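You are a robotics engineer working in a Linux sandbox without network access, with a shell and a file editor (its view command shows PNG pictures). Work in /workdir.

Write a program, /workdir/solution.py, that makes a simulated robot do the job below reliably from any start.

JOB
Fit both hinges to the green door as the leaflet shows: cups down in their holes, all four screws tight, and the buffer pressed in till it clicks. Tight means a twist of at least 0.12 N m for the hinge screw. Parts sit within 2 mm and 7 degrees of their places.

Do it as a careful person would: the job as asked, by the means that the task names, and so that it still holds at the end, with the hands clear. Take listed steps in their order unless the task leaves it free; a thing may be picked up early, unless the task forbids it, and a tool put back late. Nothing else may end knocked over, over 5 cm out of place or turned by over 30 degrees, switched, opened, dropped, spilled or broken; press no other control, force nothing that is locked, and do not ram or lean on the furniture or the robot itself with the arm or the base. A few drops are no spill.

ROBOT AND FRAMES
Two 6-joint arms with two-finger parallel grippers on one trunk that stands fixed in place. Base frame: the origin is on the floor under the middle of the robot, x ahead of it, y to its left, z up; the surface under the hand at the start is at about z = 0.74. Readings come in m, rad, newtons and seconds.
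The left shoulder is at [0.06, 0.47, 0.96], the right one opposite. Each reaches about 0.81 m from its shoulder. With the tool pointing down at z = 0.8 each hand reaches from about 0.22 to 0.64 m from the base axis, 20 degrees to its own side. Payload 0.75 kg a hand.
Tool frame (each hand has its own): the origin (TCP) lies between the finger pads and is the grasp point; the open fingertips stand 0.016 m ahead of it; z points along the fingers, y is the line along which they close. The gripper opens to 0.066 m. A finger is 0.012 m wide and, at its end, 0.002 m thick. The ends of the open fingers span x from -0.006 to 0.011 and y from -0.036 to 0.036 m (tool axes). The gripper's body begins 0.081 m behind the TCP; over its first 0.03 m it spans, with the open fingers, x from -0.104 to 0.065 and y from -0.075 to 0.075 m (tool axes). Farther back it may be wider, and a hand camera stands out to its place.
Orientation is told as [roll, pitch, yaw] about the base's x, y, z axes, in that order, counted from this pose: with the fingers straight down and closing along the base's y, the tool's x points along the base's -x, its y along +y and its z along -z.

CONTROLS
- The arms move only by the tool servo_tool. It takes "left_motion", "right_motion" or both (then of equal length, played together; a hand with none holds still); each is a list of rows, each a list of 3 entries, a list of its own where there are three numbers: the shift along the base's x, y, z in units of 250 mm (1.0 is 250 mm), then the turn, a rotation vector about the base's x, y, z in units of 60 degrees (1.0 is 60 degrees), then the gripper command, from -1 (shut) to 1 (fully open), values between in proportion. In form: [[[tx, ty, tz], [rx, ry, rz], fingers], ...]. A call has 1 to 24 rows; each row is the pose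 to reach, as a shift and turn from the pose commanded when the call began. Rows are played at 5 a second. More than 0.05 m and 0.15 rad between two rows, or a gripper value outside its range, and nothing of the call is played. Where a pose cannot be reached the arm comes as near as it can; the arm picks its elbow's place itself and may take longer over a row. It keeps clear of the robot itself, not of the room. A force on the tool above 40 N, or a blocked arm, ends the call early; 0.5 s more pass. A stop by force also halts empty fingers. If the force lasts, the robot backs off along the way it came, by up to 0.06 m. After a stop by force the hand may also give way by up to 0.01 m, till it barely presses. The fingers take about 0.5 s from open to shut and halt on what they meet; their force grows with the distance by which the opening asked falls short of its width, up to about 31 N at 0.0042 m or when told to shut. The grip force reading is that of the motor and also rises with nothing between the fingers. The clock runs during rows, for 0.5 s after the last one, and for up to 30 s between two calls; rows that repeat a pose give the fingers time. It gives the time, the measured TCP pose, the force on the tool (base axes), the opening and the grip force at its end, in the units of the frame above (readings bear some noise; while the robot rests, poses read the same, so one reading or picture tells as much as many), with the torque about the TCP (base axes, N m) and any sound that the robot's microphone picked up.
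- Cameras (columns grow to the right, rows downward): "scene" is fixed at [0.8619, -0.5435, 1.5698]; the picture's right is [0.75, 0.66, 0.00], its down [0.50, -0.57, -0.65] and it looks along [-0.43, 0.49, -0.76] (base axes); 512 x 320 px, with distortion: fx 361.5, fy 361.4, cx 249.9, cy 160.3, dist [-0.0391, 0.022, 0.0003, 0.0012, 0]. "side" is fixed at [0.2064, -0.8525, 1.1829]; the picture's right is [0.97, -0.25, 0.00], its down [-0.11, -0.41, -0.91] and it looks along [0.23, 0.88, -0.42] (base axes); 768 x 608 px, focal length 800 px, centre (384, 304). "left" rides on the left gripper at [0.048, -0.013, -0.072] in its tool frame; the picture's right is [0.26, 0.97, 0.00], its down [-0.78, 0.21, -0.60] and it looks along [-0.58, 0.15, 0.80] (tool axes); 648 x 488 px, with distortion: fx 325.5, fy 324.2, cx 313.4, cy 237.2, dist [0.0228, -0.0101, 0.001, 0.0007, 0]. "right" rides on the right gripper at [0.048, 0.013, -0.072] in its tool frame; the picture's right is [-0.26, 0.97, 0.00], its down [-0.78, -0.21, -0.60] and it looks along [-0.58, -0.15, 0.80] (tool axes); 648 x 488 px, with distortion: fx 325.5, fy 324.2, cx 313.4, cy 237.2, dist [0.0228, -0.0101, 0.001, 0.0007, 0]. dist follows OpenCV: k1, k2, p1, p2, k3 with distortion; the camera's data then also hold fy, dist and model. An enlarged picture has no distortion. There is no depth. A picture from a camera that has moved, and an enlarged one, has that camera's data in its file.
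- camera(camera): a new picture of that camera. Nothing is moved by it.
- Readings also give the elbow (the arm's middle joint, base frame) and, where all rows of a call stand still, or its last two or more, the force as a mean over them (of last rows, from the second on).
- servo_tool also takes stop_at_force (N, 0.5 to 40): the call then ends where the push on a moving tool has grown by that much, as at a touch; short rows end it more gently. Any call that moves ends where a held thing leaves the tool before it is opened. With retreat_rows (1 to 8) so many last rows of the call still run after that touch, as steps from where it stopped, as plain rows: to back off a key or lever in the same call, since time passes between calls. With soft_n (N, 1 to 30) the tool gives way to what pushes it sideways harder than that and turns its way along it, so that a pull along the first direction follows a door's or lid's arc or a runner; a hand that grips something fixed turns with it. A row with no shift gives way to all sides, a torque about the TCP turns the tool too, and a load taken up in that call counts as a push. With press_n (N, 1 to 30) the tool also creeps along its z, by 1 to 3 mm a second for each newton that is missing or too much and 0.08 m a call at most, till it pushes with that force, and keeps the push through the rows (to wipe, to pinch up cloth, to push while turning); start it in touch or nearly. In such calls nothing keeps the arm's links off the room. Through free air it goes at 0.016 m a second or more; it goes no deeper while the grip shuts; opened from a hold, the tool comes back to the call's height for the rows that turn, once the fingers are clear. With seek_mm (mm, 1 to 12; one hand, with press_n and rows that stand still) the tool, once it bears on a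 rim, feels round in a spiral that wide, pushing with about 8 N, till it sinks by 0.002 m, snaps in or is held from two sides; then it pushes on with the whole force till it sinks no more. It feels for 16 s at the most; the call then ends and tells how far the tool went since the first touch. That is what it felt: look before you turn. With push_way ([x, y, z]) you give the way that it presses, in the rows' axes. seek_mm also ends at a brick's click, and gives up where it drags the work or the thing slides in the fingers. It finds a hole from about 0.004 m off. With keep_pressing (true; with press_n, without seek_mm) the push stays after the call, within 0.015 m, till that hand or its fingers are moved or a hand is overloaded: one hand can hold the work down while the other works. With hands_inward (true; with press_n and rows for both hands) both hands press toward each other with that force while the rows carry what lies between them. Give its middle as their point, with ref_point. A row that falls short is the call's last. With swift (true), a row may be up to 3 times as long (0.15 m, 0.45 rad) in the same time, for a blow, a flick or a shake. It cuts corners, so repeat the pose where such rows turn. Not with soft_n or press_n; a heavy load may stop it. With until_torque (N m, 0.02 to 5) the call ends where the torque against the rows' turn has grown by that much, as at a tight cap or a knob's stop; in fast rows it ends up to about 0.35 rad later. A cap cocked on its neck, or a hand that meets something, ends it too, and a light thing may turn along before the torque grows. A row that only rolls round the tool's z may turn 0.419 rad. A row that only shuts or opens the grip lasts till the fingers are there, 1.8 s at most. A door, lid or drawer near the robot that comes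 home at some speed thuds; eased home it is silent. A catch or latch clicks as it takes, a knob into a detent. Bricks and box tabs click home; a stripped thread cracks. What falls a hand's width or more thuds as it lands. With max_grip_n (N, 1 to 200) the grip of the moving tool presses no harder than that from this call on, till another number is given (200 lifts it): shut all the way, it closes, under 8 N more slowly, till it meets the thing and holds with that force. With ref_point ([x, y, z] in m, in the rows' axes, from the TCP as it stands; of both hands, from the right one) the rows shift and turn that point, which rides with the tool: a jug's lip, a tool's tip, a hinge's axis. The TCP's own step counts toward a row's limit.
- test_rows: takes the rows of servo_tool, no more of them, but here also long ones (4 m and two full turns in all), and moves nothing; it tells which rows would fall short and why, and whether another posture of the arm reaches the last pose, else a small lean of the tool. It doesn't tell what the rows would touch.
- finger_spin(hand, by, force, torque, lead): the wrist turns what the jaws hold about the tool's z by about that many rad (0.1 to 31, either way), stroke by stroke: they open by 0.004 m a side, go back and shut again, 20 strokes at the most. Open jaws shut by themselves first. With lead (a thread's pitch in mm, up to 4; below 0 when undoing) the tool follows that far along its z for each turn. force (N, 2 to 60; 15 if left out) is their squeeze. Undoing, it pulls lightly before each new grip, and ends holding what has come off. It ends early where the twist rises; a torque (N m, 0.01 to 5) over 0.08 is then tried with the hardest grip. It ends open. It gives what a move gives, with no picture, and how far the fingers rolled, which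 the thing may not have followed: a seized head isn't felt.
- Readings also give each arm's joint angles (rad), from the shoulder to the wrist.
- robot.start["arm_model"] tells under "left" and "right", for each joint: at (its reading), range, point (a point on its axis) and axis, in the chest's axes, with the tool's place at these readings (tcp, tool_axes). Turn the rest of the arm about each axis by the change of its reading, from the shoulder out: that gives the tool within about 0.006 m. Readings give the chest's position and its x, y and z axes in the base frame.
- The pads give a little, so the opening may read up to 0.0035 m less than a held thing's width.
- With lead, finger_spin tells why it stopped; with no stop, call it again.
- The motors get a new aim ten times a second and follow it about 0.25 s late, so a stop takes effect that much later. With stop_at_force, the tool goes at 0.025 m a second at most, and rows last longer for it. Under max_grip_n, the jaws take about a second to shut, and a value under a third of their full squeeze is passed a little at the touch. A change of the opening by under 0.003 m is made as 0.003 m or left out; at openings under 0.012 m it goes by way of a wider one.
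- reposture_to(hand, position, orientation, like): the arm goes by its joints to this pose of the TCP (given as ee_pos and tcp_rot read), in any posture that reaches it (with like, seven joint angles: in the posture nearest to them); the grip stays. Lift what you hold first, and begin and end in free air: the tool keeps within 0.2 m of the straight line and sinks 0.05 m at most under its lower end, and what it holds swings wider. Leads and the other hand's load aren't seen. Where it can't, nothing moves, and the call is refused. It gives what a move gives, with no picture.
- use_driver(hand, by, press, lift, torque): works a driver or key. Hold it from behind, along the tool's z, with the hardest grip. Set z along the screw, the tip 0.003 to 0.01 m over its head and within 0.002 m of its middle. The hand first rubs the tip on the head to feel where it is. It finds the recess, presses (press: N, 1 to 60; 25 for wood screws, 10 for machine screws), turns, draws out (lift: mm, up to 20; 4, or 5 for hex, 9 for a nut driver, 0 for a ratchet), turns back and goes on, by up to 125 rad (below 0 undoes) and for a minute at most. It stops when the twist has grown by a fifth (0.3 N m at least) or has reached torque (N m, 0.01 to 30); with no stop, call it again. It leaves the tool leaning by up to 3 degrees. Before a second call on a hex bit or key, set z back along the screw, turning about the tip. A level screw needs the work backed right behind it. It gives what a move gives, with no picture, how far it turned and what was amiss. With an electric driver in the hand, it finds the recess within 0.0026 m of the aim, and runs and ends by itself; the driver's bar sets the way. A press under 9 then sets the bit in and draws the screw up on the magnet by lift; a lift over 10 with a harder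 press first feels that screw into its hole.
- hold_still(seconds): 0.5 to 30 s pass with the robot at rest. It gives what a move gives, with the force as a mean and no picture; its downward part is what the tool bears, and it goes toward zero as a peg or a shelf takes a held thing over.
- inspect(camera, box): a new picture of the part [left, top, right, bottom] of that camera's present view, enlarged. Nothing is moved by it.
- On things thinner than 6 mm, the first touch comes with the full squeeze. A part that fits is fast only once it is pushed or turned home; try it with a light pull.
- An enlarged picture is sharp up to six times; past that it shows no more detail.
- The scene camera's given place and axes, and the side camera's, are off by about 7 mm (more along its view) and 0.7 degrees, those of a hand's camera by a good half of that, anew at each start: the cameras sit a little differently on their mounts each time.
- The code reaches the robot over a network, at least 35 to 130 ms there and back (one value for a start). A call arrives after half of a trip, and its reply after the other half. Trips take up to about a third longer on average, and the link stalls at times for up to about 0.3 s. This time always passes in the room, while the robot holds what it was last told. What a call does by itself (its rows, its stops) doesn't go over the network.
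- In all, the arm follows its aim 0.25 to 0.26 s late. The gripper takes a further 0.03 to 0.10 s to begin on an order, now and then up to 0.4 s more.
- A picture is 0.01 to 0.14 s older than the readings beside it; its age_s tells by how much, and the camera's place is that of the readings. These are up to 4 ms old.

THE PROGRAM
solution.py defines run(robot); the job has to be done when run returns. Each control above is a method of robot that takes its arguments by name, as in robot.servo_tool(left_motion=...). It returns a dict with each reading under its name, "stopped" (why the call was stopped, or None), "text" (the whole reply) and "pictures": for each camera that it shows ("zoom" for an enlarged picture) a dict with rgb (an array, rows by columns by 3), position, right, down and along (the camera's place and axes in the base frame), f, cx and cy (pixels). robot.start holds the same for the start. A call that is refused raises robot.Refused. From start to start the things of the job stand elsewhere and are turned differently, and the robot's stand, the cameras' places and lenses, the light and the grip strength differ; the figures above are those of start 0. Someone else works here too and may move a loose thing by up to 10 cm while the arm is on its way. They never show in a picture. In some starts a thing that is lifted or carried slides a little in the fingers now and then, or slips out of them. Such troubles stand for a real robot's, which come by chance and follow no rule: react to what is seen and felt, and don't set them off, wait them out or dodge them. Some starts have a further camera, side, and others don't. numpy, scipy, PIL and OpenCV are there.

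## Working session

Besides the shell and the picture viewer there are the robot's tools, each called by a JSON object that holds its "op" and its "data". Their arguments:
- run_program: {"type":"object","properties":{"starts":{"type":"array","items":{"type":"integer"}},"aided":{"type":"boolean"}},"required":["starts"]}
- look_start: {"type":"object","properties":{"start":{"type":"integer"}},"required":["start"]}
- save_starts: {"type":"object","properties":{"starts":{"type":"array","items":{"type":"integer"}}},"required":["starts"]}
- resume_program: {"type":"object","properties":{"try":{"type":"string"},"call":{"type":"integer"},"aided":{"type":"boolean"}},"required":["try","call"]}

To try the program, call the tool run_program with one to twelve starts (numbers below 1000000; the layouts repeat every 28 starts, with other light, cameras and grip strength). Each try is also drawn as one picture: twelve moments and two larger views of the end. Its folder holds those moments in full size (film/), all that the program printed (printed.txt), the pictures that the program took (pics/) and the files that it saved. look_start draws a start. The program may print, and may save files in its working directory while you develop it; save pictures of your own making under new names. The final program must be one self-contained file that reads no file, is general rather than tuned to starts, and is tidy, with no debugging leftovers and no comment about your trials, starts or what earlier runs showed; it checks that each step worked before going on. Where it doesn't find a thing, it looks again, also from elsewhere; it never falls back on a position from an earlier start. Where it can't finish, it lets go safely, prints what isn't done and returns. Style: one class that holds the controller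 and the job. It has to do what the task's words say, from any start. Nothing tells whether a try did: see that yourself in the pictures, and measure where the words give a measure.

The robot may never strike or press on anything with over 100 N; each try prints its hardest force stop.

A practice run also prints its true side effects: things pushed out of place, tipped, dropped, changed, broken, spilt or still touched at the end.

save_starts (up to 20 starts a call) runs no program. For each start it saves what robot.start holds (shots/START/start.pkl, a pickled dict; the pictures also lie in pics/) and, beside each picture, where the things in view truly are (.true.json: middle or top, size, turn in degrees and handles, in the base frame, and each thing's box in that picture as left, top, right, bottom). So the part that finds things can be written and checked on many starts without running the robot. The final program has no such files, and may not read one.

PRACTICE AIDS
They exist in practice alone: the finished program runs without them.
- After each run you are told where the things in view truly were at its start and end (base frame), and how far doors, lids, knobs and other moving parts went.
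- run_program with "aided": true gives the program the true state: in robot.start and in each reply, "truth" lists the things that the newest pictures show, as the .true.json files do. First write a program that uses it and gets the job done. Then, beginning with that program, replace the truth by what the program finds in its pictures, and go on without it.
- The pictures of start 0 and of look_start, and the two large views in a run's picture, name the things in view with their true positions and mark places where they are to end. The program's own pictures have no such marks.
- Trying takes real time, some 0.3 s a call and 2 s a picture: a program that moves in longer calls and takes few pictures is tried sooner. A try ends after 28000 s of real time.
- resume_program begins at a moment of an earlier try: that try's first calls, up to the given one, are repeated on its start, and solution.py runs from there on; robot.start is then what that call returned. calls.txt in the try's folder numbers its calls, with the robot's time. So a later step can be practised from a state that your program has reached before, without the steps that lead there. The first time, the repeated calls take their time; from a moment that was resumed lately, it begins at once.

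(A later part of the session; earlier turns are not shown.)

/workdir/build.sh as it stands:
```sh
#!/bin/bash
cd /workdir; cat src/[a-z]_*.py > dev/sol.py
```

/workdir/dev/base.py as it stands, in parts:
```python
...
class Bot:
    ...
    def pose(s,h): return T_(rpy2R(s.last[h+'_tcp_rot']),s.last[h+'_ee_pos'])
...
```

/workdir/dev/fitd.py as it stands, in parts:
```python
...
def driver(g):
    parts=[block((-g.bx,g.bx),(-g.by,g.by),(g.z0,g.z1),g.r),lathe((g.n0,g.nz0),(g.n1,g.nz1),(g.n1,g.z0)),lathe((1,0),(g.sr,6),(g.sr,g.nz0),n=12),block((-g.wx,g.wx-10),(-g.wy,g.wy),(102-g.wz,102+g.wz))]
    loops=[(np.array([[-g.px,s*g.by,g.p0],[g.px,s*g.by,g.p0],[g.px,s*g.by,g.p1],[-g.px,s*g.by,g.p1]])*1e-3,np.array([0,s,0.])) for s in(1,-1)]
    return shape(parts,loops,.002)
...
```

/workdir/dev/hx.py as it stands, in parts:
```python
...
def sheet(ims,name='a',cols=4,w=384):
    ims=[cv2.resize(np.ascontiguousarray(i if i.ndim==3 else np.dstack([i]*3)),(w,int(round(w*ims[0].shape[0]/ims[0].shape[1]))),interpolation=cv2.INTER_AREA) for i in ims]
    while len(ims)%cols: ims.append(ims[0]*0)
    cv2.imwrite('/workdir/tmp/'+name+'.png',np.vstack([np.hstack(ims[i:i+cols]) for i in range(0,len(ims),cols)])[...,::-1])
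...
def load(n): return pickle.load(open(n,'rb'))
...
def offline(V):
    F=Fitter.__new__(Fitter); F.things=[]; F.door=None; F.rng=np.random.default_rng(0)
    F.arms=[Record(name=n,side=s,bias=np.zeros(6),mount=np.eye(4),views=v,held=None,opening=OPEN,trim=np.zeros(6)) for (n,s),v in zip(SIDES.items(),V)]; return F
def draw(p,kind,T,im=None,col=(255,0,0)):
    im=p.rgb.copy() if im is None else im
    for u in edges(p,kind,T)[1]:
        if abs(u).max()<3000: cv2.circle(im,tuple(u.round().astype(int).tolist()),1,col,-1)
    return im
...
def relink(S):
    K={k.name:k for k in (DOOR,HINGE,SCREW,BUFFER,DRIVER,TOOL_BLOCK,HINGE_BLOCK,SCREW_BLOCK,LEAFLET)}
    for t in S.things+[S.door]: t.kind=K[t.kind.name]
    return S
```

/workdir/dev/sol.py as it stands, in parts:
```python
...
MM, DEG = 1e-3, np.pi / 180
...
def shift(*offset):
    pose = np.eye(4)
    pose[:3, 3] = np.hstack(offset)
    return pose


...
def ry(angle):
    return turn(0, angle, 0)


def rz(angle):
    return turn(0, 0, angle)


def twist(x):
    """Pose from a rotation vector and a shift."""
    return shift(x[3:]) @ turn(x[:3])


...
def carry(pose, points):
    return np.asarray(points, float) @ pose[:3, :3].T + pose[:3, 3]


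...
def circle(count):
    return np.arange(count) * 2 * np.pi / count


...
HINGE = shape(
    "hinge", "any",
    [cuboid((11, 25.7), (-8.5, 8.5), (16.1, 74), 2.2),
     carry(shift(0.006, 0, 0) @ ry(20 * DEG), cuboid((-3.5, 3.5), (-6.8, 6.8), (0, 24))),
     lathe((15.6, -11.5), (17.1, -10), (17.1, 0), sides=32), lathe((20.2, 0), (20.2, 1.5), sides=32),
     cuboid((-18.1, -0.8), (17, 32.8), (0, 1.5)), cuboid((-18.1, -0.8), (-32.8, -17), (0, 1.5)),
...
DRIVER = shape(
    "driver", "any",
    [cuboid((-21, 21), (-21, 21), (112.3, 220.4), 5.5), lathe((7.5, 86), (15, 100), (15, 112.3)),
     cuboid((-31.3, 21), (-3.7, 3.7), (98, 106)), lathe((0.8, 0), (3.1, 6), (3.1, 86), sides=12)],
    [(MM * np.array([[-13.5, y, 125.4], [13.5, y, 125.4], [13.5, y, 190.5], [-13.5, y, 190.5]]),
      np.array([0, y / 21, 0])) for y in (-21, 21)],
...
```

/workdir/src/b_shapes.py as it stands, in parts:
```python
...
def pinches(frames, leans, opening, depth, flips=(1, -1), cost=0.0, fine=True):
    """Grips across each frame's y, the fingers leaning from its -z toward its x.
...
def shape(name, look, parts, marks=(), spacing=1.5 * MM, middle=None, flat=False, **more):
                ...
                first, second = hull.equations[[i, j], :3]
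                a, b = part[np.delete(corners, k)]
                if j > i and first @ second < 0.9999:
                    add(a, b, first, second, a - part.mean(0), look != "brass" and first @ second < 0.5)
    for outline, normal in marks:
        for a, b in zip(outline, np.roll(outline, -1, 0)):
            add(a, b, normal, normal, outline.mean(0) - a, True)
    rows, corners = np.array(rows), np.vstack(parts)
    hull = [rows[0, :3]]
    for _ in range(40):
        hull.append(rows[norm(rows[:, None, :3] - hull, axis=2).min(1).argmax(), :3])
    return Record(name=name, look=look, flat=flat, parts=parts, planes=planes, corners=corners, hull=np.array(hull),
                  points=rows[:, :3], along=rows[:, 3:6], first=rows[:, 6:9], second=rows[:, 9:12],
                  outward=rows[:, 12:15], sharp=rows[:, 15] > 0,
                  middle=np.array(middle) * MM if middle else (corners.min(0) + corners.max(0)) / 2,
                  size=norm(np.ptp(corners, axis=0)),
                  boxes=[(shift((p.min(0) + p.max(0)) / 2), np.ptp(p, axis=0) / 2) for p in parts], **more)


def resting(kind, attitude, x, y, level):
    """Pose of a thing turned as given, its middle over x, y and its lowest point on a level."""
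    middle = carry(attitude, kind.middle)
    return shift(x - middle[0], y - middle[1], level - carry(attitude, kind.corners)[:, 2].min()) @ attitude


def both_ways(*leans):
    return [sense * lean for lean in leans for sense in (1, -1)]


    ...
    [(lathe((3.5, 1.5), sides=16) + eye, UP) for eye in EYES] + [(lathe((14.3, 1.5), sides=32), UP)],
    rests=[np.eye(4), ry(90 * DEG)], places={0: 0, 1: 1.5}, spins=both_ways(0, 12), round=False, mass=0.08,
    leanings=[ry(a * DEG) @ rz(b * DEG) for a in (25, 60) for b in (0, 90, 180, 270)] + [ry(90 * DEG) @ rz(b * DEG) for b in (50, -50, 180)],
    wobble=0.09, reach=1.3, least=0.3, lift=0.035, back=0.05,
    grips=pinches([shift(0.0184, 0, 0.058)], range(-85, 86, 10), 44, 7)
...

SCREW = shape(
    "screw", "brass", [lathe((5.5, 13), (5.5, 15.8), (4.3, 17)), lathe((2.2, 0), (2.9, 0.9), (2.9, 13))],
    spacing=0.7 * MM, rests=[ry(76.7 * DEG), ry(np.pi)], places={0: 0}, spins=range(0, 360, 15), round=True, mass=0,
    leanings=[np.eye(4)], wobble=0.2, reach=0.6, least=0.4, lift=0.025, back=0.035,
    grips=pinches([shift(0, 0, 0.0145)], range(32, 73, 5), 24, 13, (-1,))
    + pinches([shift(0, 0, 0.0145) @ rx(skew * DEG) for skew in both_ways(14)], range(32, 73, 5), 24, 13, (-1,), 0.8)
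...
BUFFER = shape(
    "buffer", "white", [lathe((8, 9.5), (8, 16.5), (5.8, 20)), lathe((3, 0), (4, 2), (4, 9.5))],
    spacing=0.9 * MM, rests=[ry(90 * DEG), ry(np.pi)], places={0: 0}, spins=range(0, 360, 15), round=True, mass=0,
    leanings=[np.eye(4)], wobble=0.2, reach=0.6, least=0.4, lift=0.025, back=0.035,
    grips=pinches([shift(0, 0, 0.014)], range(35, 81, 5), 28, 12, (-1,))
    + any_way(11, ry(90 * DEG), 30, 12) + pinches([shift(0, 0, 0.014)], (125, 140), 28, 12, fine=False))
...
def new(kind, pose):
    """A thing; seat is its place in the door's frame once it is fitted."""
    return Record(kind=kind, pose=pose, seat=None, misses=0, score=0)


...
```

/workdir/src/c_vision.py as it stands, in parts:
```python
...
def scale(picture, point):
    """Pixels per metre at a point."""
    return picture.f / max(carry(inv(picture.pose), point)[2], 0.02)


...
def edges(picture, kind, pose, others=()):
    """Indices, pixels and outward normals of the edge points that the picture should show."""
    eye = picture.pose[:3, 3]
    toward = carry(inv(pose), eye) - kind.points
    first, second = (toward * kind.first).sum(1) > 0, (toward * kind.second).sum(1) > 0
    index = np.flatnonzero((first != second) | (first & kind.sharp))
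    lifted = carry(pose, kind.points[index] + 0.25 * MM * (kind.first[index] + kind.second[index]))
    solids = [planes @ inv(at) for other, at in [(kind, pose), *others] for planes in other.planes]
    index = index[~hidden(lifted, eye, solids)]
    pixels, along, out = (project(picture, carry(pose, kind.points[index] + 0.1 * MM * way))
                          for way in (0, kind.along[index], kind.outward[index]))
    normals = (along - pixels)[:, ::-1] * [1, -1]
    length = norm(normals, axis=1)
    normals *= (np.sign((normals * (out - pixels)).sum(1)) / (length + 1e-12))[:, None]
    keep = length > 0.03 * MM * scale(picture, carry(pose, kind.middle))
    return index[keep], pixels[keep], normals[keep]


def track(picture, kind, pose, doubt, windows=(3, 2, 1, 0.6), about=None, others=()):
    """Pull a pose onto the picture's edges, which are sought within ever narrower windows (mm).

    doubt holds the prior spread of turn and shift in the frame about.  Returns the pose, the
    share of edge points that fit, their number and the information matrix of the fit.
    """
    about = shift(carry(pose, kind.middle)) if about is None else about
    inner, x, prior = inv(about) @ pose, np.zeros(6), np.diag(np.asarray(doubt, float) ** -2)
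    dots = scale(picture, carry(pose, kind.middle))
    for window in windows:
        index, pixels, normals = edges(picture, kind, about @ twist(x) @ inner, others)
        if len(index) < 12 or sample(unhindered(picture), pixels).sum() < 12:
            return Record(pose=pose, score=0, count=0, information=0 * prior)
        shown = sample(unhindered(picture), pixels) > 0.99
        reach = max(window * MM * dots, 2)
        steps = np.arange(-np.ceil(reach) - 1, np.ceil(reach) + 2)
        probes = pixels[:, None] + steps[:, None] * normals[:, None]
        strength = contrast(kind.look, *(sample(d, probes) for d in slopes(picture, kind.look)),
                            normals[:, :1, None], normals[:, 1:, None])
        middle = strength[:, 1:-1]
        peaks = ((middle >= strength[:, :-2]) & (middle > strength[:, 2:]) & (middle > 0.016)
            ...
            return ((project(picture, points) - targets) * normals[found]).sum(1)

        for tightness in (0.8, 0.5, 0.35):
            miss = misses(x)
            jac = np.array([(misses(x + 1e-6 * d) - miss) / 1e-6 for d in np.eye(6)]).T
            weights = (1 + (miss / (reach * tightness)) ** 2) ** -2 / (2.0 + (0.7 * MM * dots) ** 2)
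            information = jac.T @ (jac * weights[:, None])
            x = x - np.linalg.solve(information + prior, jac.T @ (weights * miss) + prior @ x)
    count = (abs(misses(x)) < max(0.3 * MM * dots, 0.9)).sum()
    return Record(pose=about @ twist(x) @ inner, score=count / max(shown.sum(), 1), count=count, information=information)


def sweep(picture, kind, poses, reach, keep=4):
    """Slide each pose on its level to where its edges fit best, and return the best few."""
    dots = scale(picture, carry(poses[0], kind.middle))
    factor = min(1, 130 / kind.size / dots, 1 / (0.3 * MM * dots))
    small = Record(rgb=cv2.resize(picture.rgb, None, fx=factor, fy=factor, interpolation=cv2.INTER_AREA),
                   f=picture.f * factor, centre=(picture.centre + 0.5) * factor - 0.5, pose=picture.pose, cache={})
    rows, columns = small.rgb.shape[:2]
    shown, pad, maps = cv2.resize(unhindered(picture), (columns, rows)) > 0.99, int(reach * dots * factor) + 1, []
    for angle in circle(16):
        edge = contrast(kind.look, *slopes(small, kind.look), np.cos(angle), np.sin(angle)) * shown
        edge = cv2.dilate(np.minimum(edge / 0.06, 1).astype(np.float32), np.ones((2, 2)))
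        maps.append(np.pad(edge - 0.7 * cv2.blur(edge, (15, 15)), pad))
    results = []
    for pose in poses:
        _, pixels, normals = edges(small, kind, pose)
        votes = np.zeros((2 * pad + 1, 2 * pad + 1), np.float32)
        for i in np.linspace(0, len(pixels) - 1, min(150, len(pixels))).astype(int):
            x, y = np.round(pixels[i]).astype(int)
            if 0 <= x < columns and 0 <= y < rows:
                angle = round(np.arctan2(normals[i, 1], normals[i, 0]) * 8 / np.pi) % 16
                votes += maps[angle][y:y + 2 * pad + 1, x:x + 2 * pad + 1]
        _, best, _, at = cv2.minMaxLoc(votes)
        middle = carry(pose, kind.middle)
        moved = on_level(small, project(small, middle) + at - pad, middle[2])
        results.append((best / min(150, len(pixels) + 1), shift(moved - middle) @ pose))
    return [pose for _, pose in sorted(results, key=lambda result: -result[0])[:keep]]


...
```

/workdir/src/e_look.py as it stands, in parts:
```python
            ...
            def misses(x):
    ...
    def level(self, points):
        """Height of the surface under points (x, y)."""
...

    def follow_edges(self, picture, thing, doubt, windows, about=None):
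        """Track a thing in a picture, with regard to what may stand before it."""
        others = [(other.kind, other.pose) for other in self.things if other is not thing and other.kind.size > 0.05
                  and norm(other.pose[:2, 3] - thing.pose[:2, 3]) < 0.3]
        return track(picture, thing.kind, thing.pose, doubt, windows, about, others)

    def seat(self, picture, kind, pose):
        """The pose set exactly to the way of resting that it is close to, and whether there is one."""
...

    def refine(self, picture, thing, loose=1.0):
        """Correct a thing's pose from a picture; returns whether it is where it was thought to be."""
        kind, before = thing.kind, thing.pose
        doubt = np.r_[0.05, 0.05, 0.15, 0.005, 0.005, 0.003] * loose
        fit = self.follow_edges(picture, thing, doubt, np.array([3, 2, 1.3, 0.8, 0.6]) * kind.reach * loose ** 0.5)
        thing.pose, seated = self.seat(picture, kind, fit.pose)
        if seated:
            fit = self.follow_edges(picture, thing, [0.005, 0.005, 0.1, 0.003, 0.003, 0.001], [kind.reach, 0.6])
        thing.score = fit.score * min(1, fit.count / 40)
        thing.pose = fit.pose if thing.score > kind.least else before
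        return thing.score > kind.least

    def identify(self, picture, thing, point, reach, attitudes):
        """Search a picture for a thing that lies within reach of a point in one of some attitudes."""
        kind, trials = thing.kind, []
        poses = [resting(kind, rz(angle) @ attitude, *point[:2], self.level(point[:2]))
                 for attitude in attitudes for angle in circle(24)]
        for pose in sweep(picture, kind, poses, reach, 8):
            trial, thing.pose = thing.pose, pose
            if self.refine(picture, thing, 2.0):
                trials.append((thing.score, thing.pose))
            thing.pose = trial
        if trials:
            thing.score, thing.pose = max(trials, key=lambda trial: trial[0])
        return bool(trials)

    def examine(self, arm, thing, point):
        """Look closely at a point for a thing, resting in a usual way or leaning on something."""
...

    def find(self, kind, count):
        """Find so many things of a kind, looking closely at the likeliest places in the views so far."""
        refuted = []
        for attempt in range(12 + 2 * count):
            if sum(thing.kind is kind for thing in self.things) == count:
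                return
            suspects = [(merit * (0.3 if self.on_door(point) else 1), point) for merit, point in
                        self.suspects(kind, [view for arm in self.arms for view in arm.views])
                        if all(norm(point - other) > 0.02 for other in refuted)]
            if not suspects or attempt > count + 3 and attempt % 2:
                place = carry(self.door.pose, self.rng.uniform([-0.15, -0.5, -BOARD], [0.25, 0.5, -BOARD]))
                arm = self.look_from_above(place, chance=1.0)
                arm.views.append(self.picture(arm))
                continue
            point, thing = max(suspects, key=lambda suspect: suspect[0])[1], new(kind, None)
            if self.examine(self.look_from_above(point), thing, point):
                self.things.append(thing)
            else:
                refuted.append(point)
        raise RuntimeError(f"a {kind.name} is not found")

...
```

```bash
cd /workdir; for d in runs/034*; do echo $d; cat $d/log.txt; done
```

```text
runs/034_start113
 cal [5, 5] door d=[-0.3 -0.3  0. ] axis 0.0 yaw -0.2 (tilt 0)
 cal [8, 8] door d=[ 0.1 -2.3  0. ] axis 0.0 yaw -0.3 (tilt 0)
 ex hinge [360. 155. 757.] True 0.35 hinge d=[-19.3  13.1  -7.7] axis 89.8 yaw -97.2 (tilt 60) 1s
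 ex hinge [360. 155. 757.] True 0.56 hinge d=[ 26.5  57.4 -10.9] axis 159.7 yaw 17.5 (tilt 60) 1s
 drv 0.71 driver d=[-0.3 -2.6 -1.7] axis 0.9 yaw 1.7 (tilt 0)
 ex screw [ 295. -235.  743.] True 0.83 screw d=[-0.7 -0.6  0.4] axis 124.3 yaw 130.5 (tilt 77) 1s
 ex screw [ 300. -325.  743.] True 0.69 screw d=[-1.  -0.8  0.4] axis 123.8 yaw 129.9 (tilt 77) 1s
 ex screw [ 605. -330.  743.] True 0.83 screw d=[-1.6 -1.8  0.4] axis 124.3 yaw 130.4 (tilt 77) 1s
 ex screw [ 415. -515.  743.] True 0.68 screw d=[-2.2 -1.2  0.5] axis 152.6 yaw 177.8 (tilt 76) 1s
 ex buffer [ 275. -395.  744.] True 0.84 buffer d=[-1.7 -0.5  0.1] axis 180.0 yaw 2.2 (tilt 90) 1s
  hinge block d=[ 0.6 -4.3 -0. ] axis 0.0 yaw -0.2 (tilt 0)
  screw block d=[-1.5 -1.   0. ] axis 0.0 yaw -0.3 (tilt 0)
68 calls 128.54892873764038 176.6
runs/034_start118
 cal [5, 5] door d=[-1.8 -3.6  0. ] axis 0.0 yaw -0.7 (tilt 0)
 cal [8, 8] door d=[-1.1 -5.2  0. ] axis 0.0 yaw -0.8 (tilt 0)
 ex hinge [470. 255. 757.] True 0.56 hinge d=[ 5.2 -5.8 -1.8] axis 16.5 yaw -1.1 (tilt 11) 1s
 ex hinge [635. 385. 757.] True 0.62 hinge d=[ 4.2 -8.2  0.1] axis 1.1 yaw 155.2 (tilt 90) 1s
 drv 0.71 driver d=[-6.7 -4.5  0.3] axis 1.3 yaw -2.8 (tilt 0)
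 ex screw [ 660. -310.  743.] True 0.85 screw d=[-5.6 -6.7  0.4] axis 125.3 yaw -131.7 (tilt 77) 1s
 ex screw [ 335. -120.  743.] True 0.71 screw d=[-2.8 -1.9  0.4] axis 125.1 yaw -131.4 (tilt 77) 1s
 ex screw [ 340. -355.  743.] True 0.71 screw d=[-5.8 -1.4  0.5] axis 124.5 yaw 130.7 (tilt 77) 1s
 ex screw [ 410. -285.  743.] True 0.70 screw d=[-4.8 -3.1  0.5] axis 125.6 yaw -132.0 (tilt 77) 1s
 ex buffer [ 330. -430.  744.] True 0.74 buffer d=[-6.1 -1.3  0.2] axis 179.1 yaw 27.2 (tilt 90) 1s
  hinge block d=[ 2.7 -8.2 -0. ] axis 0.0 yaw -0.8 (tilt 0)
  screw block d=[-5.4 -3.7 -0. ] axis 0.0 yaw -0.7 (tilt 0)
66 calls 124.09281158447266 175.3
runs/034_start129
 cal [5, 5] door d=[-3.  -5.1  0. ] axis 0.0 yaw -1.1 (tilt 0)
 cal [8, 8] door d=[-2.  -3.7  0. ] axis 0.0 yaw -1.1 (tilt 0)
 ex hinge [665. 245. 757.] True 0.67 hinge d=[ 1.7 -7.6 -1.9] axis 1.5 yaw -92.0 (tilt 90) 2s
 ex hinge [650. 420. 757.] True 0.67 hinge d=[ 3.7 -7.7 -0.3] axis 0.3 yaw -0.4 (tilt 0) 1s
 drv 0.72 driver d=[-7.  -2.2  0.1] axis 0.8 yaw -1.2 (tilt 0)
 ex screw [335. -55. 743.] True 0.85 screw d=[-4.9 -0.6  0.4] axis 123.9 yaw 130.0 (tilt 77) 1s
 ex screw [ 460. -325.  743.] True 0.88 screw d=[-7.6 -2.2  0.4] axis 125.7 yaw -132.0 (tilt 77) 1s
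 ex screw [ 395. -340.  743.] True 0.87 screw d=[-7.4 -1.5  0.4] axis 125.8 yaw -132.2 (tilt 77) 1s
 ex screw [ 330. -245.  743.] True 0.77 screw d=[-7.1 -0.5  0.4] axis 152.7 yaw 178.8 (tilt 76) 1s
 ex buffer [ 325. -130.  744.] True 0.82 buffer d=[-5.7 -0.4  0.1] axis 178.9 yaw -64.7 (tilt 90) 1s
  hinge block d=[ 2.7 -7.8 -0. ] axis 0.0 yaw -1.2 (tilt 0)
  screw block d=[-7.5 -2.5  0. ] axis 0.0 yaw -0.9 (tilt 0)
66 calls 129.22296738624573 181.6
```

```bash
cd /workdir/dev; cat > t2.py <<'E'
from hx import *
ims=[]
for s in (113,118,129):
    S=relink(load(f'/workdir/runs/034_start{s}/state.pkl'))
    for p in S.pics:
        if getattr(p,'kind','')=='hinge': ims.append(draw(p,HINGE,p.found))
    if s<129: ims.append(draw([p for p in S.pics if p.point is not None and not hasattr(p,'kind')][0],DRIVER,S.driver.pose))
sheet(ims,cols=4,w=480)
E
python3 t2.py
```

```text
(no output)
```

View /workdir/tmp/a.png

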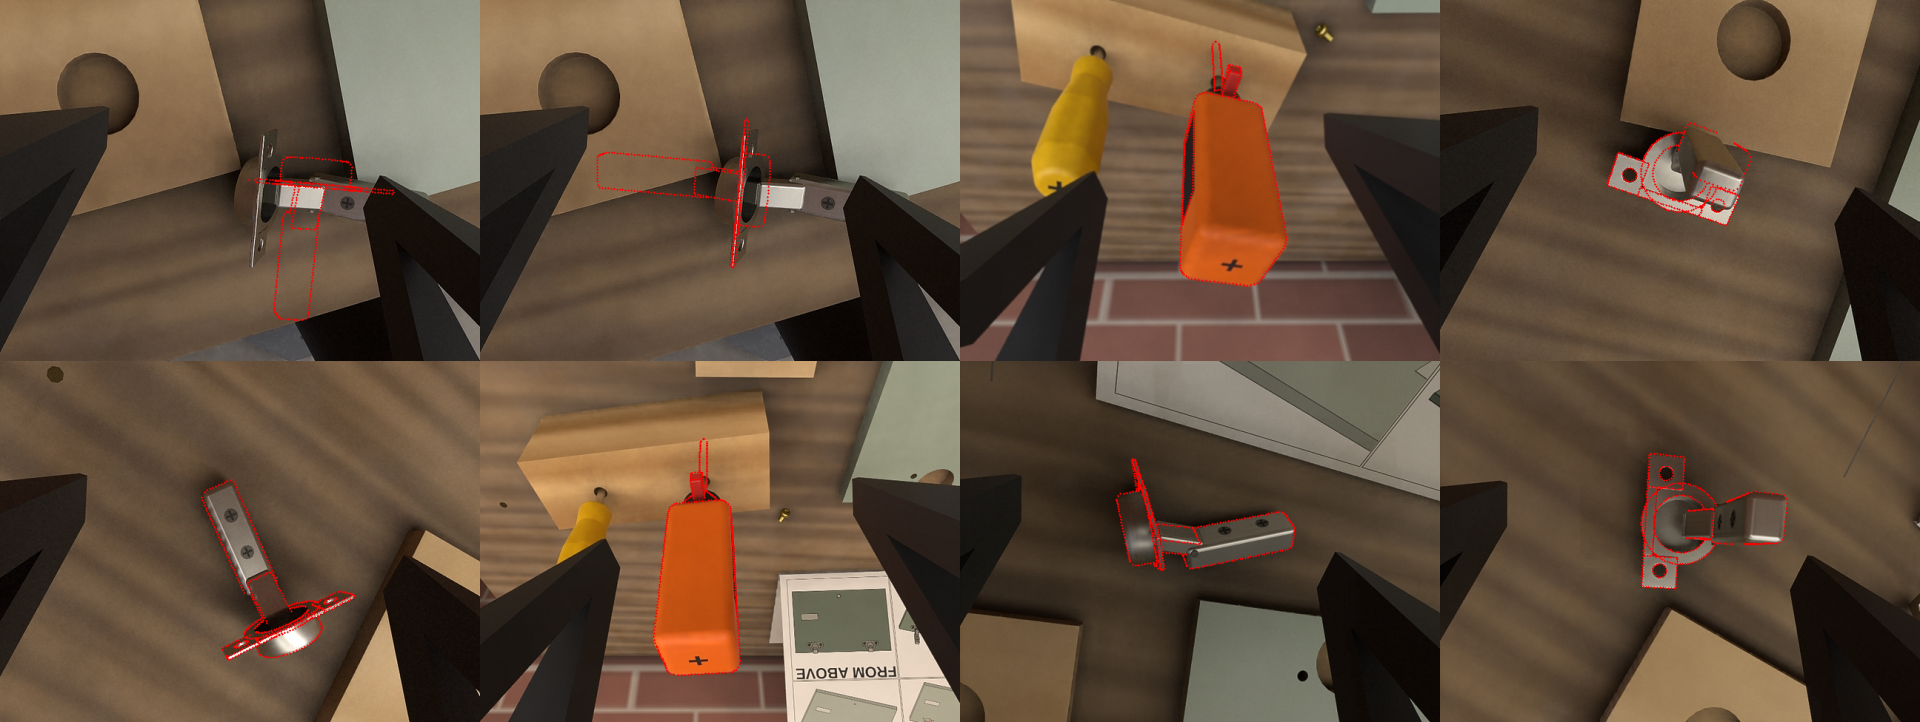

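```bash
cd /workdir; python3 - <<'E'
p='/workdir/src/c_vision.py'; s=open(p).read()
s=s.replace('''    keep = length > 0.03 * MM * scale(picture, carry(pose, kind.middle))
    return''','''    dots = scale(picture, carry(pose, kind.middle))
    keep = np.flatnonzero(length > 0.03 * MM * dots)
    cells = np.round(np.c_[pixels[keep] / (kind.spacing * dots), normals[keep]]) @ [1e6, 1e2, 3, 1]
    keep = keep[np.unique(cells, return_index=True)[1]]
    return''')
open(p,'w').write(s)
p='/workdir/src/b_shapes.py'; s=open(p).read()
s=s.replace("flat=flat,","flat=flat, spacing=spacing,")
s=s.replace("leanings=[ry(a * DEG) @ rz(b * DEG) for a in (25, 60) for b in (0, 90, 180, 270)] + [ry(90 * DEG) @ rz(b * DEG) for b in (50, -50, 180)],","leanings=[ry(a * DEG) @ rz(b * DEG) for a in (25, 60) for b in (0, 90, 180, 270)]\n    + [ry(90 * DEG) @ rz(b * DEG) for b in (50, -50, 180)],").replace("least=0.3,","least=0.42,").replace("least=0.4,","least=0.45,")
open(p,'w').write(s)
p='/workdir/src/e_look.py'; s=open(p).read()
i=s.index("    def identify("); j=s.index("    def find(")
s=s[:i]+'''    def examine(self, arm, thing, point, picture=None):
        """Look closely round a point for a thing, resting in a usual way or leaning on something."""
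        kind, before, trials = thing.kind, thing.pose, []
        reach = 0.012 + kind.size / 4
        picture = picture or self.picture(arm, point, kind.size + 2 * reach)
        known = [carry(other.pose, kind.middle) for other in self.things if other.kind is kind and other is not thing]
        for attitudes, handicap in ((kind.rests, 0), (kind.leanings, 0.04)):
            poses = [resting(kind, rz(angle) @ attitude, *point[:2], self.level(point[:2]))
                     for attitude in attitudes for angle in circle(24)]
            for thing.pose in sweep(picture, kind, poses, reach, 8) if poses else ():
                if self.refine(picture, thing, 2.0) and all(
                        norm(carry(thing.pose, kind.middle) - middle) > kind.size / 3 for middle in known):
                    trials.append((thing.score - handicap, thing.pose))
        thing.score, thing.pose = max(trials, key=lambda trial: trial[0], default=(0, before))
        return bool(trials)

'''+s[j:]
open(p,'w').write(s)
E
./build.sh; cd dev; cat > t2.py <<'E'
from hx import *
ims=[]
for s in (113,118,129):
    S=relink(load(f'/workdir/runs/034_start{s}/state.pkl'))
    F=offline([[],[]]); F.door=S.door; F.things=[t for t in S.things if t.kind.flat]
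    for p in S.pics:
        if getattr(p,'kind',''):
            K={'hinge':HINGE,'screw':SCREW,'buffer':BUFFER}[p.kind]
            t=new(K,None); t0=time.time(); ok=F.examine(None,t,p.point,p); print(p.kind,ok,'%.2f'%t.score,(t.pose[2,:3] if ok else ''),'%.1fs'%(time.time()-t0),end=' | ')
            if ok and (K is not SCREW or s==113): ims.append(draw(p,K,t.pose))
            for K2 in (HINGE,SCREW,BUFFER):
                if K2 is not K:
                    t=new(K2,None); K2.least,l=0,K2.least; F.examine(None,t,p.point,p); K2.least=l; print(K2.name,'%.2f'%t.score,end=' ')
            print()
sheet(ims,cols=5,w=384)
E
python3 t2.py
```

```text
hinge False 0.00  2.3s | screw 0.09 buffer 0.28 
hinge False 0.00  1.6s | screw 0.04 buffer 0.26 
screw True 0.81 [-0.97 -0.    0.23] 0.3s | hinge 0.14 buffer 0.11 
screw True 0.63 [-0.97  0.    0.23] 0.3s | hinge 0.06 buffer 0.12 
screw True 0.81 [-0.97  0.    0.23] 0.3s | hinge 0.08 buffer 0.10 
screw True 0.65 [-0.97  0.    0.23] 0.3s | hinge 0.05 buffer 0.09 
buffer True 0.89 [-1. -0. -0.] 0.3s | hinge 0.34 screw 0.11 
hinge True 0.49 [0. 0. 1.] 1.4s | screw 0.15 buffer 0.31 
hinge True 0.48 [-1.   -0.04 -0.  ] 1.5s | screw 0.04 buffer 0.19 
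screw True 0.85 [-0.97 -0.    0.23] 0.3s | hinge 0.05 buffer 0.14 
screw True 0.69 [-0.97 -0.    0.23] 0.3s | hinge 0.18 buffer 0.16 
screw True 0.67 [-0.97  0.    0.23] 0.3s | hinge 0.27 buffer 0.11 
screw True 0.68 [-0.97  0.    0.23] 0.3s | hinge 0.21 buffer 0.08 
buffer True 0.77 [-1. -0.  0.] 0.3s | hinge 0.35 screw 0.07 
hinge True 0.64 [-0.66 -0.75 -0.01] 1.4s | screw 0.10 buffer 0.15 
hinge True 0.66 [ 0. -0.  1.] 1.5s | screw 0.17 buffer 0.29 
screw True 0.87 [-0.97  0.    0.23] 0.3s | hinge 0.29 buffer 0.12 
screw True 0.86 [-0.97  0.    0.23] 0.3s | hinge 0.16 buffer 0.14 
screw True 0.87 [-0.97 -0.    0.23] 0.3s | hinge 0.08 buffer 0.09 
screw True 0.77 [-0.97 -0.    0.23] 0.3s | hinge 0.30 buffer 0.13 
buffer True 0.81 [-1.  0. -0.] 0.3s | hinge 0.41 screw 0.07 
```

View /workdir/tmp/a.png

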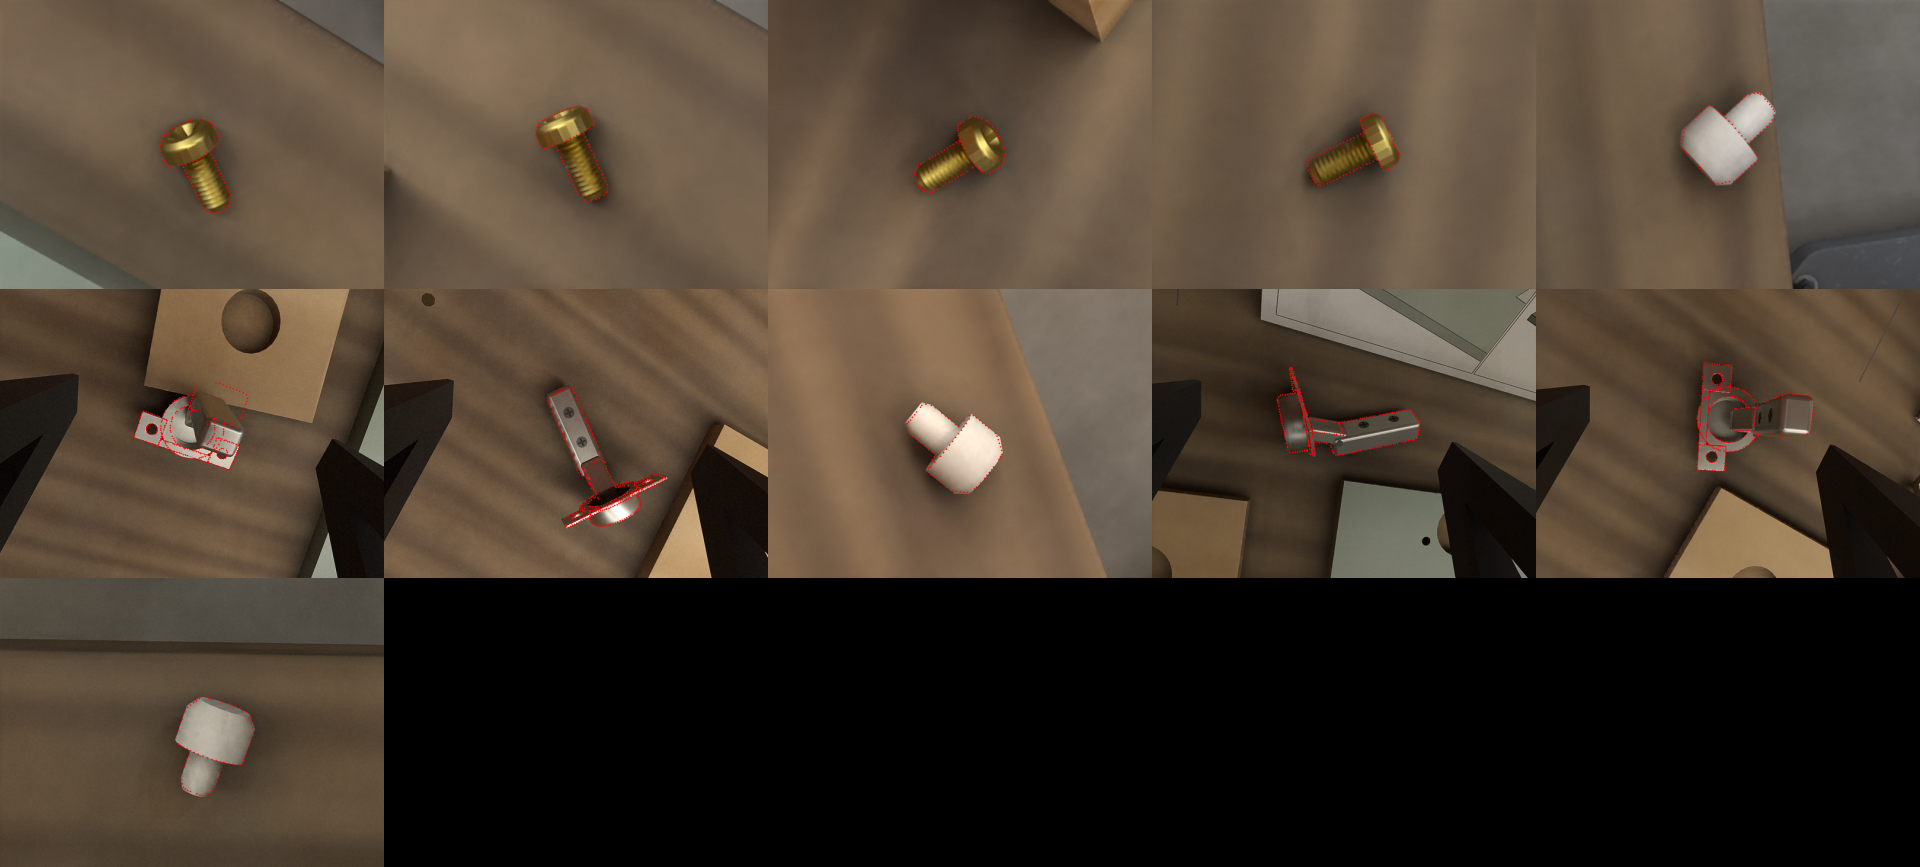

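```bash
cd /workdir/dev; python3 - <<'E'
from hx import *
h=ConvexHull(HINGE.corners); eq=h.equations.round(4); U,inv_=np.unique(eq,axis=0,return_inverse=True)
for com in ([.010,0,.025],[.013,0,.031]):
  print(com)
  for k,e in enumerate(U):
    tri=HINGE.corners[h.simplices[inv_.ravel()==k]]; p=com-(e[:3]@com+e[3])*e[:3]
    for a,b,c in tri:
        w=np.linalg.lstsq(np.c_[b-a,c-a],p-a,rcond=None)[0]
        if w.min()>=-.03 and w.sum()<=1.03:
            up=-e[:3]; print('  up',up.round(3),'tilt %.1f roll %.1f'%(np.arccos(up[2])/DEG,np.arctan2(up[1],-up[0])/DEG),'h %.1f'%(-(e[:3]@com+e[3])*1e3)); break
E
```

```text
[0.01, 0, 0.025]
  up [ 0.91 -0.   -0.41] tilt 113.9 roll -180.0 h 18.1
  up [ 0.46  0.75 -0.46] tilt 117.7 roll 121.6 h 26.8
  up [ 0.46 -0.75 -0.46] tilt 117.7 roll -121.6 h 26.8
  up [-0.    0.94 -0.33] tilt 109.1 roll 90.0 h 23.3
  up [-0.  0.  1.] tilt 0.0 roll 0.0 h 36.5
  up [-0.   -0.94 -0.33] tilt 109.1 roll -90.0 h 23.3
  up [-0.69  0.72 -0.  ] tilt 90.0 roll 46.0 h 16.1
  up [-0.69 -0.72 -0.  ] tilt 90.0 roll -46.0 h 16.1
  up [-0.92  0.38  0.  ] tilt 90.0 roll 22.5 h 17.0
  up [-0.92 -0.38 -0.  ] tilt 90.0 roll -22.5 h 17.0
  up [-1. -0. -0.] tilt 90.0 roll -0.0 h 15.7
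[0.013, 0, 0.031]
  up [ 0.91 -0.   -0.41] tilt 113.9 roll -180.0 h 18.4
  up [-0.  0.  1.] tilt 0.0 roll 0.0 h 42.5
  up [-0.  0. -1.] tilt 180.0 roll 0.0 h 43.0
  up [-0.69  0.72 -0.  ] tilt 90.0 roll 46.0 h 14.0
  up [-0.69 -0.72 -0.  ] tilt 90.0 roll -46.0 h 14.0
  up [-1. -0. -0.] tilt 90.0 roll -0.0 h 12.7
```

```bash
cd /workdir; python3 - <<'E'
p='/workdir/src/b_shapes.py'; s=open(p).read()
i=s.index("    rests=[np.eye(4), ry(90"); j=s.index("SCREW = shape")
s=s[:i]+'''    rests=attitudes((0, 0), (90, 0), (90, 47), (90, -47), (114, 180)), places={0: 0, 1: 1.5},
    leanings=attitudes(*((13, roll) for roll in range(0, 360, 60)), (60, 0), (75, 0), (70, 47), (70, -47), (109, 90), (109, -90)),
    spins=both_ways(0, 12), round=False, mass=0.08, lift=0.035, back=0.05, wobble=0.07, reach=1.3, least=0.42,
    grips=pinches([shift(0.0184, 0, 0.058)], range(-85, 86, 10), 44, 7)
    + pinches([shift(0.0184, 0, 0.058)], both_ways(*range(35, 146, 10)), 44, 12, cost=0.3)
    + pinches([shift(0.0184, 0, 0.062) @ rz(90 * DEG)], range(-85, 86, 10), 44, 7, cost=0.4)
    + pinches([shift(0.0184, 0, 0.058) @ rz(roll * DEG) for roll in (43, -43)], range(35, 146, 10), 44, 11, fine=False))

'''+s[j:]
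s=s.replace('''def both_ways(''','''def attitudes(*angles):
    """Attitudes from a tilt and a roll about the thing's own z, in degrees."""
    return [ry(tilt * DEG) @ rz(roll * DEG) for tilt, roll in angles]


def both_ways(''')
open(p,'w').write(s)
p='/workdir/src/e_look.py'; s=open(p).read()
i=s.index("    def refine("); j=s.index("    def find(")
s=s[:i]+'''    def best_fit(self, picture, thing, poses, loose=1.0):
        """The best fit to a picture from some first guesses, as a score and a pose."""
        kind = thing.kind
        doubt, windows = np.r_[0.05, 0.05, 0.15, 0.005, 0.005, 0.003] * loose, np.array([3, 2, 1.3, 0.8, 0.6]) * kind.reach
        best = max((self.follow_edges(picture, thing, pose, doubt, windows) for pose in poses), key=lambda fit: fit.score)
        for _ in range(3 * (kind is HINGE and loose > 1)):
            pivot = shift(best.pose[:3, 3])
            fit = max((self.follow_edges(picture, thing, pivot @ rz(a) @ ry(0.13) @ rz(-a) @ inv(pivot) @ best.pose, doubt, windows)
                       for a in circle(6)), key=lambda fit: fit.score)
            if fit.score < best.score + 0.01:
                break
            best = fit
        pose, seated = self.seat(picture, kind, best.pose)
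        if seated:
            fit = self.follow_edges(picture, thing, pose, [0.004, 0.004, 0.1, 0.003, 0.003, 0.001], [kind.reach, 0.6])
            best = fit if fit.score > best.score - 0.06 else best
        return best.score, best.pose

    def refine(self, picture, thing):
        """Correct a thing's pose from a picture; returns whether it is where it was thought to be."""
        thing.score, pose = self.best_fit(picture, thing, [thing.pose])
        if thing.score > thing.kind.least:
            thing.pose = pose
        return thing.score > thing.kind.least

    def examine(self, arm, thing, point, picture=None):
        """Look closely round a point for a thing, resting in a usual way or leaning on something."""
        kind, best = thing.kind, (0, None)
        reach = 0.012 + kind.size / 4
        picture = picture or self.picture(arm, point, kind.size + 2 * reach)
        known = [carry(other.pose, kind.middle) for other in self.things if other.kind is kind and other is not thing]
        for group in (kind.rests, kind.leanings):
            poses = [resting(kind, rz(angle) @ attitude, *point[:2], self.level(point[:2]))
                     for attitude in group for angle in circle(36)]
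            poses = [pose for pose in (sweep(picture, kind, poses, reach, 12) if poses and best[0] < 0.6 else ())
                     if all(norm(carry(pose, kind.middle) - middle) > kind.size / 3 for middle in known)]
            if poses:
                best = max(best, self.best_fit(picture, thing, poses, 2.0), key=lambda fit: fit[0])
        thing.score = best[0]
        if best[0] > kind.least:
            thing.pose = best[1]
        return best[0] > kind.least

'''+s[j:]
s=s.replace('''    def follow_edges(self, picture, thing, doubt, windows, about=None):''','''    def follow_edges(self, picture, thing, pose, doubt, windows, about=None):''').replace("- thing.pose[:2, 3]) < 0.3]\n        return track(picture, thing.kind, thing.pose,","- pose[:2, 3]) < 0.3]\n        return track(picture, thing.kind, pose,")
open(p,'w').write(s)
p='/workdir/src/c_vision.py'; s=open(p).read()
s=s.replace("score=count / max(shown.sum(), 1)","score=count / max(shown.sum(), 0.4 * len(index), 30)")
s=s.replace("np.ones((2, 2)))","np.ones((3, 3)))")
open(p,'w').write(s)
E
./build.sh; cd dev; sed -i 's/for K2 in (HINGE,SCREW,BUFFER):/for K2 in ():/; s/if getattr(p,.kind.,..):/if getattr(p,"kind","") in ("hinge","buffer"):/; s/^            print()/            print()/' t2.py; python3 t2.py
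```

```text
hinge True 0.51 [-0.86  0.18  0.47] 3.4s | 
hinge True 0.57 [-0.86  0.18  0.47] 3.4s | 
buffer True 0.85 [-1. -0. -0.] 0.3s | 
hinge True 0.70 [0.19 0.03 0.98] 1.3s | 
hinge True 0.62 [-1.  0. -0.] 1.5s | 
buffer True 0.84 [-1. -0. -0.] 0.3s | 
hinge True 0.68 [-0.67 -0.74 -0.01] 1.1s | 
hinge True 0.67 [0.19 0.02 0.98] 1.3s | 
buffer True 0.81 [-1.  0. -0.] 0.3s | 
```

View /workdir/tmp/a.png

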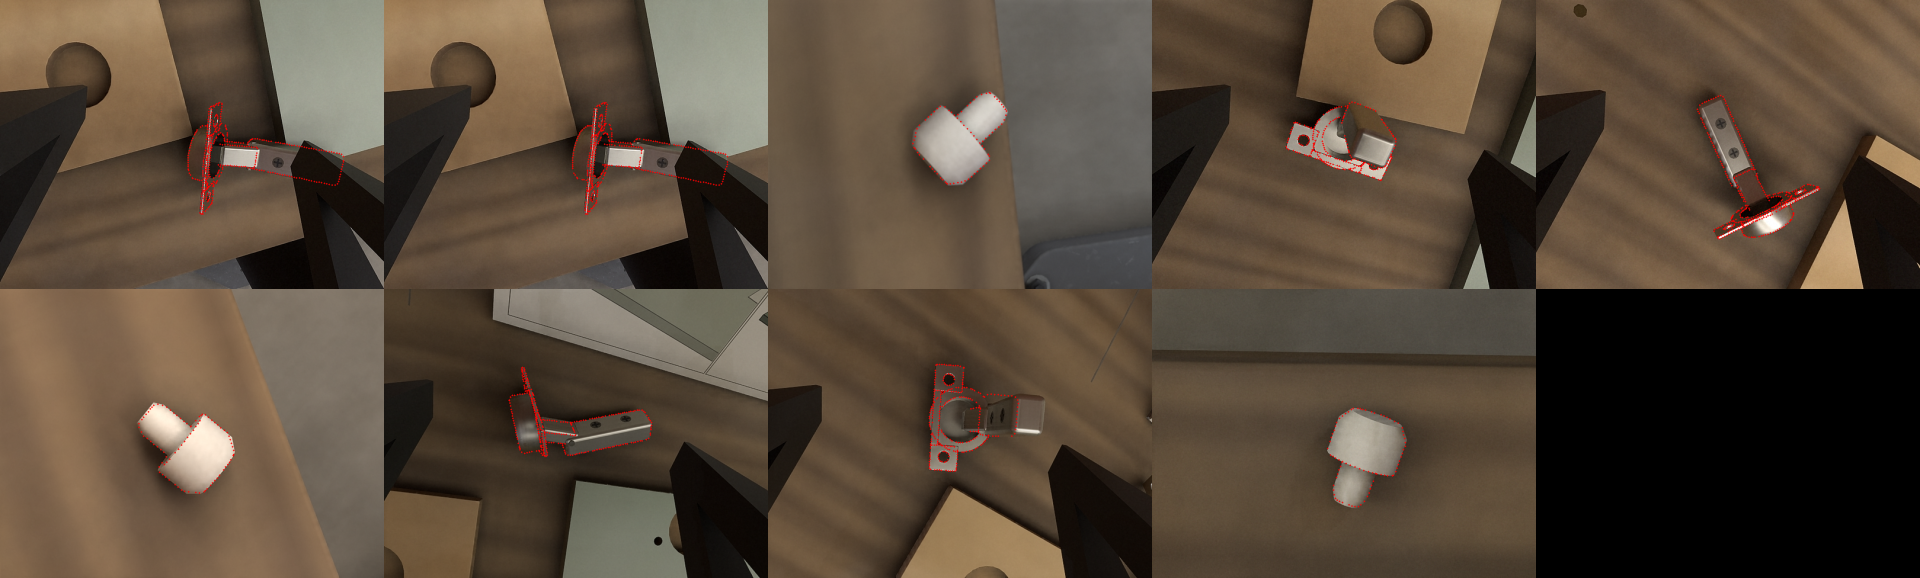

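```bash
cd /workdir; python3 - <<'E'
p='/workdir/src/b_shapes.py'; s=open(p).read()
s=s.replace("    hull = [rows[0, :3]]\n","    far = ((rows[:, :3] - rows[:, :3].mean(0)) ** 2).sum(1)\n    hull = [rows[0, :3]]\n").replace("sharp=rows[:, 15] > 0,","sharp=rows[:, 15] > 0, weights=0.5 + 0.5 * far / far.mean(),")
open(p,'w').write(s)
p='/workdir/src/c_vision.py'; s=open(p).read()
i=s.index("    count = (abs(misses(x))"); j=s.index("def sweep")
s=s[:i]+'''    fitting, weights = found[abs(misses(x)) < max(0.3 * MM * dots, 0.9)], kind.weights[index]
    return Record(pose=about @ twist(x) @ inner, count=len(fitting), information=information,
                  score=weights[fitting].sum() / max(weights[shown].sum(), 0.4 * weights.sum(), 30))


'''+s[j:]
open(p,'w').write(s)
p='/workdir/src/e_look.py'; s=open(p).read()
i=s.index("        best = max((self.follow_edges(picture, thing, pose, doubt"); j=s.index("    def refine(")
s=s[:i]+'''        fits = sorted((self.follow_edges(picture, thing, pose, doubt, windows) for pose in poses), key=lambda fit: -fit.score)
        results = []
        for pose, seated in (self.seat(picture, kind, fit.pose) for fit in fits[:3]):
            if seated:
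                fit = self.follow_edges(picture, thing, pose, [0.004, 0.004, 0.1, 0.003, 0.003, 0.001], windows[2:])
                results.append((fit.score, fit.pose))
        best = fits[0]
        for _ in range(3 * (kind is HINGE and loose > 1)):
            pivot = shift(best.pose[:3, 3])
            tilted = (pivot @ rz(a) @ ry(0.13) @ rz(-a) @ inv(pivot) @ best.pose for a in circle(6))
            best = max(best, *(self.follow_edges(picture, thing, pose, doubt, windows) for pose in tilted), key=lambda fit: fit.score)
        return max(results + [(best.score - 0.08, best.pose)], key=lambda result: result[0])

'''+s[j:]
s=s.replace("best[0] < 0.6 else","best[0] < 0.55 else")
open(p,'w').write(s)
p='/workdir/src/b_shapes.py'; s=open(p).read()
s=s.replace("reach=1.3, least=0.42","reach=1.3, least=0.38")
open(p,'w').write(s)
E
./build.sh; cd dev; python3 t2.py
```

```text
hinge True 0.45 [-0.99 -0.01  0.16] 3.5s | 
hinge True 0.50 [-0.87  0.19  0.46] 3.5s | 
buffer True 0.89 [-1. -0. -0.] 0.3s | 
hinge True 0.65 [0.19 0.03 0.98] 1.4s | 
hinge True 0.64 [-1.  0. -0.] 1.4s | 
buffer True 0.76 [-1. -0.  0.] 0.3s | 
hinge True 0.65 [-0.67 -0.74 -0.01] 1.3s | 
hinge True 0.65 [ 0. -0.  1.] 1.4s | 
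buffer True 0.79 [-1.  0.  0.] 0.3s | 
```

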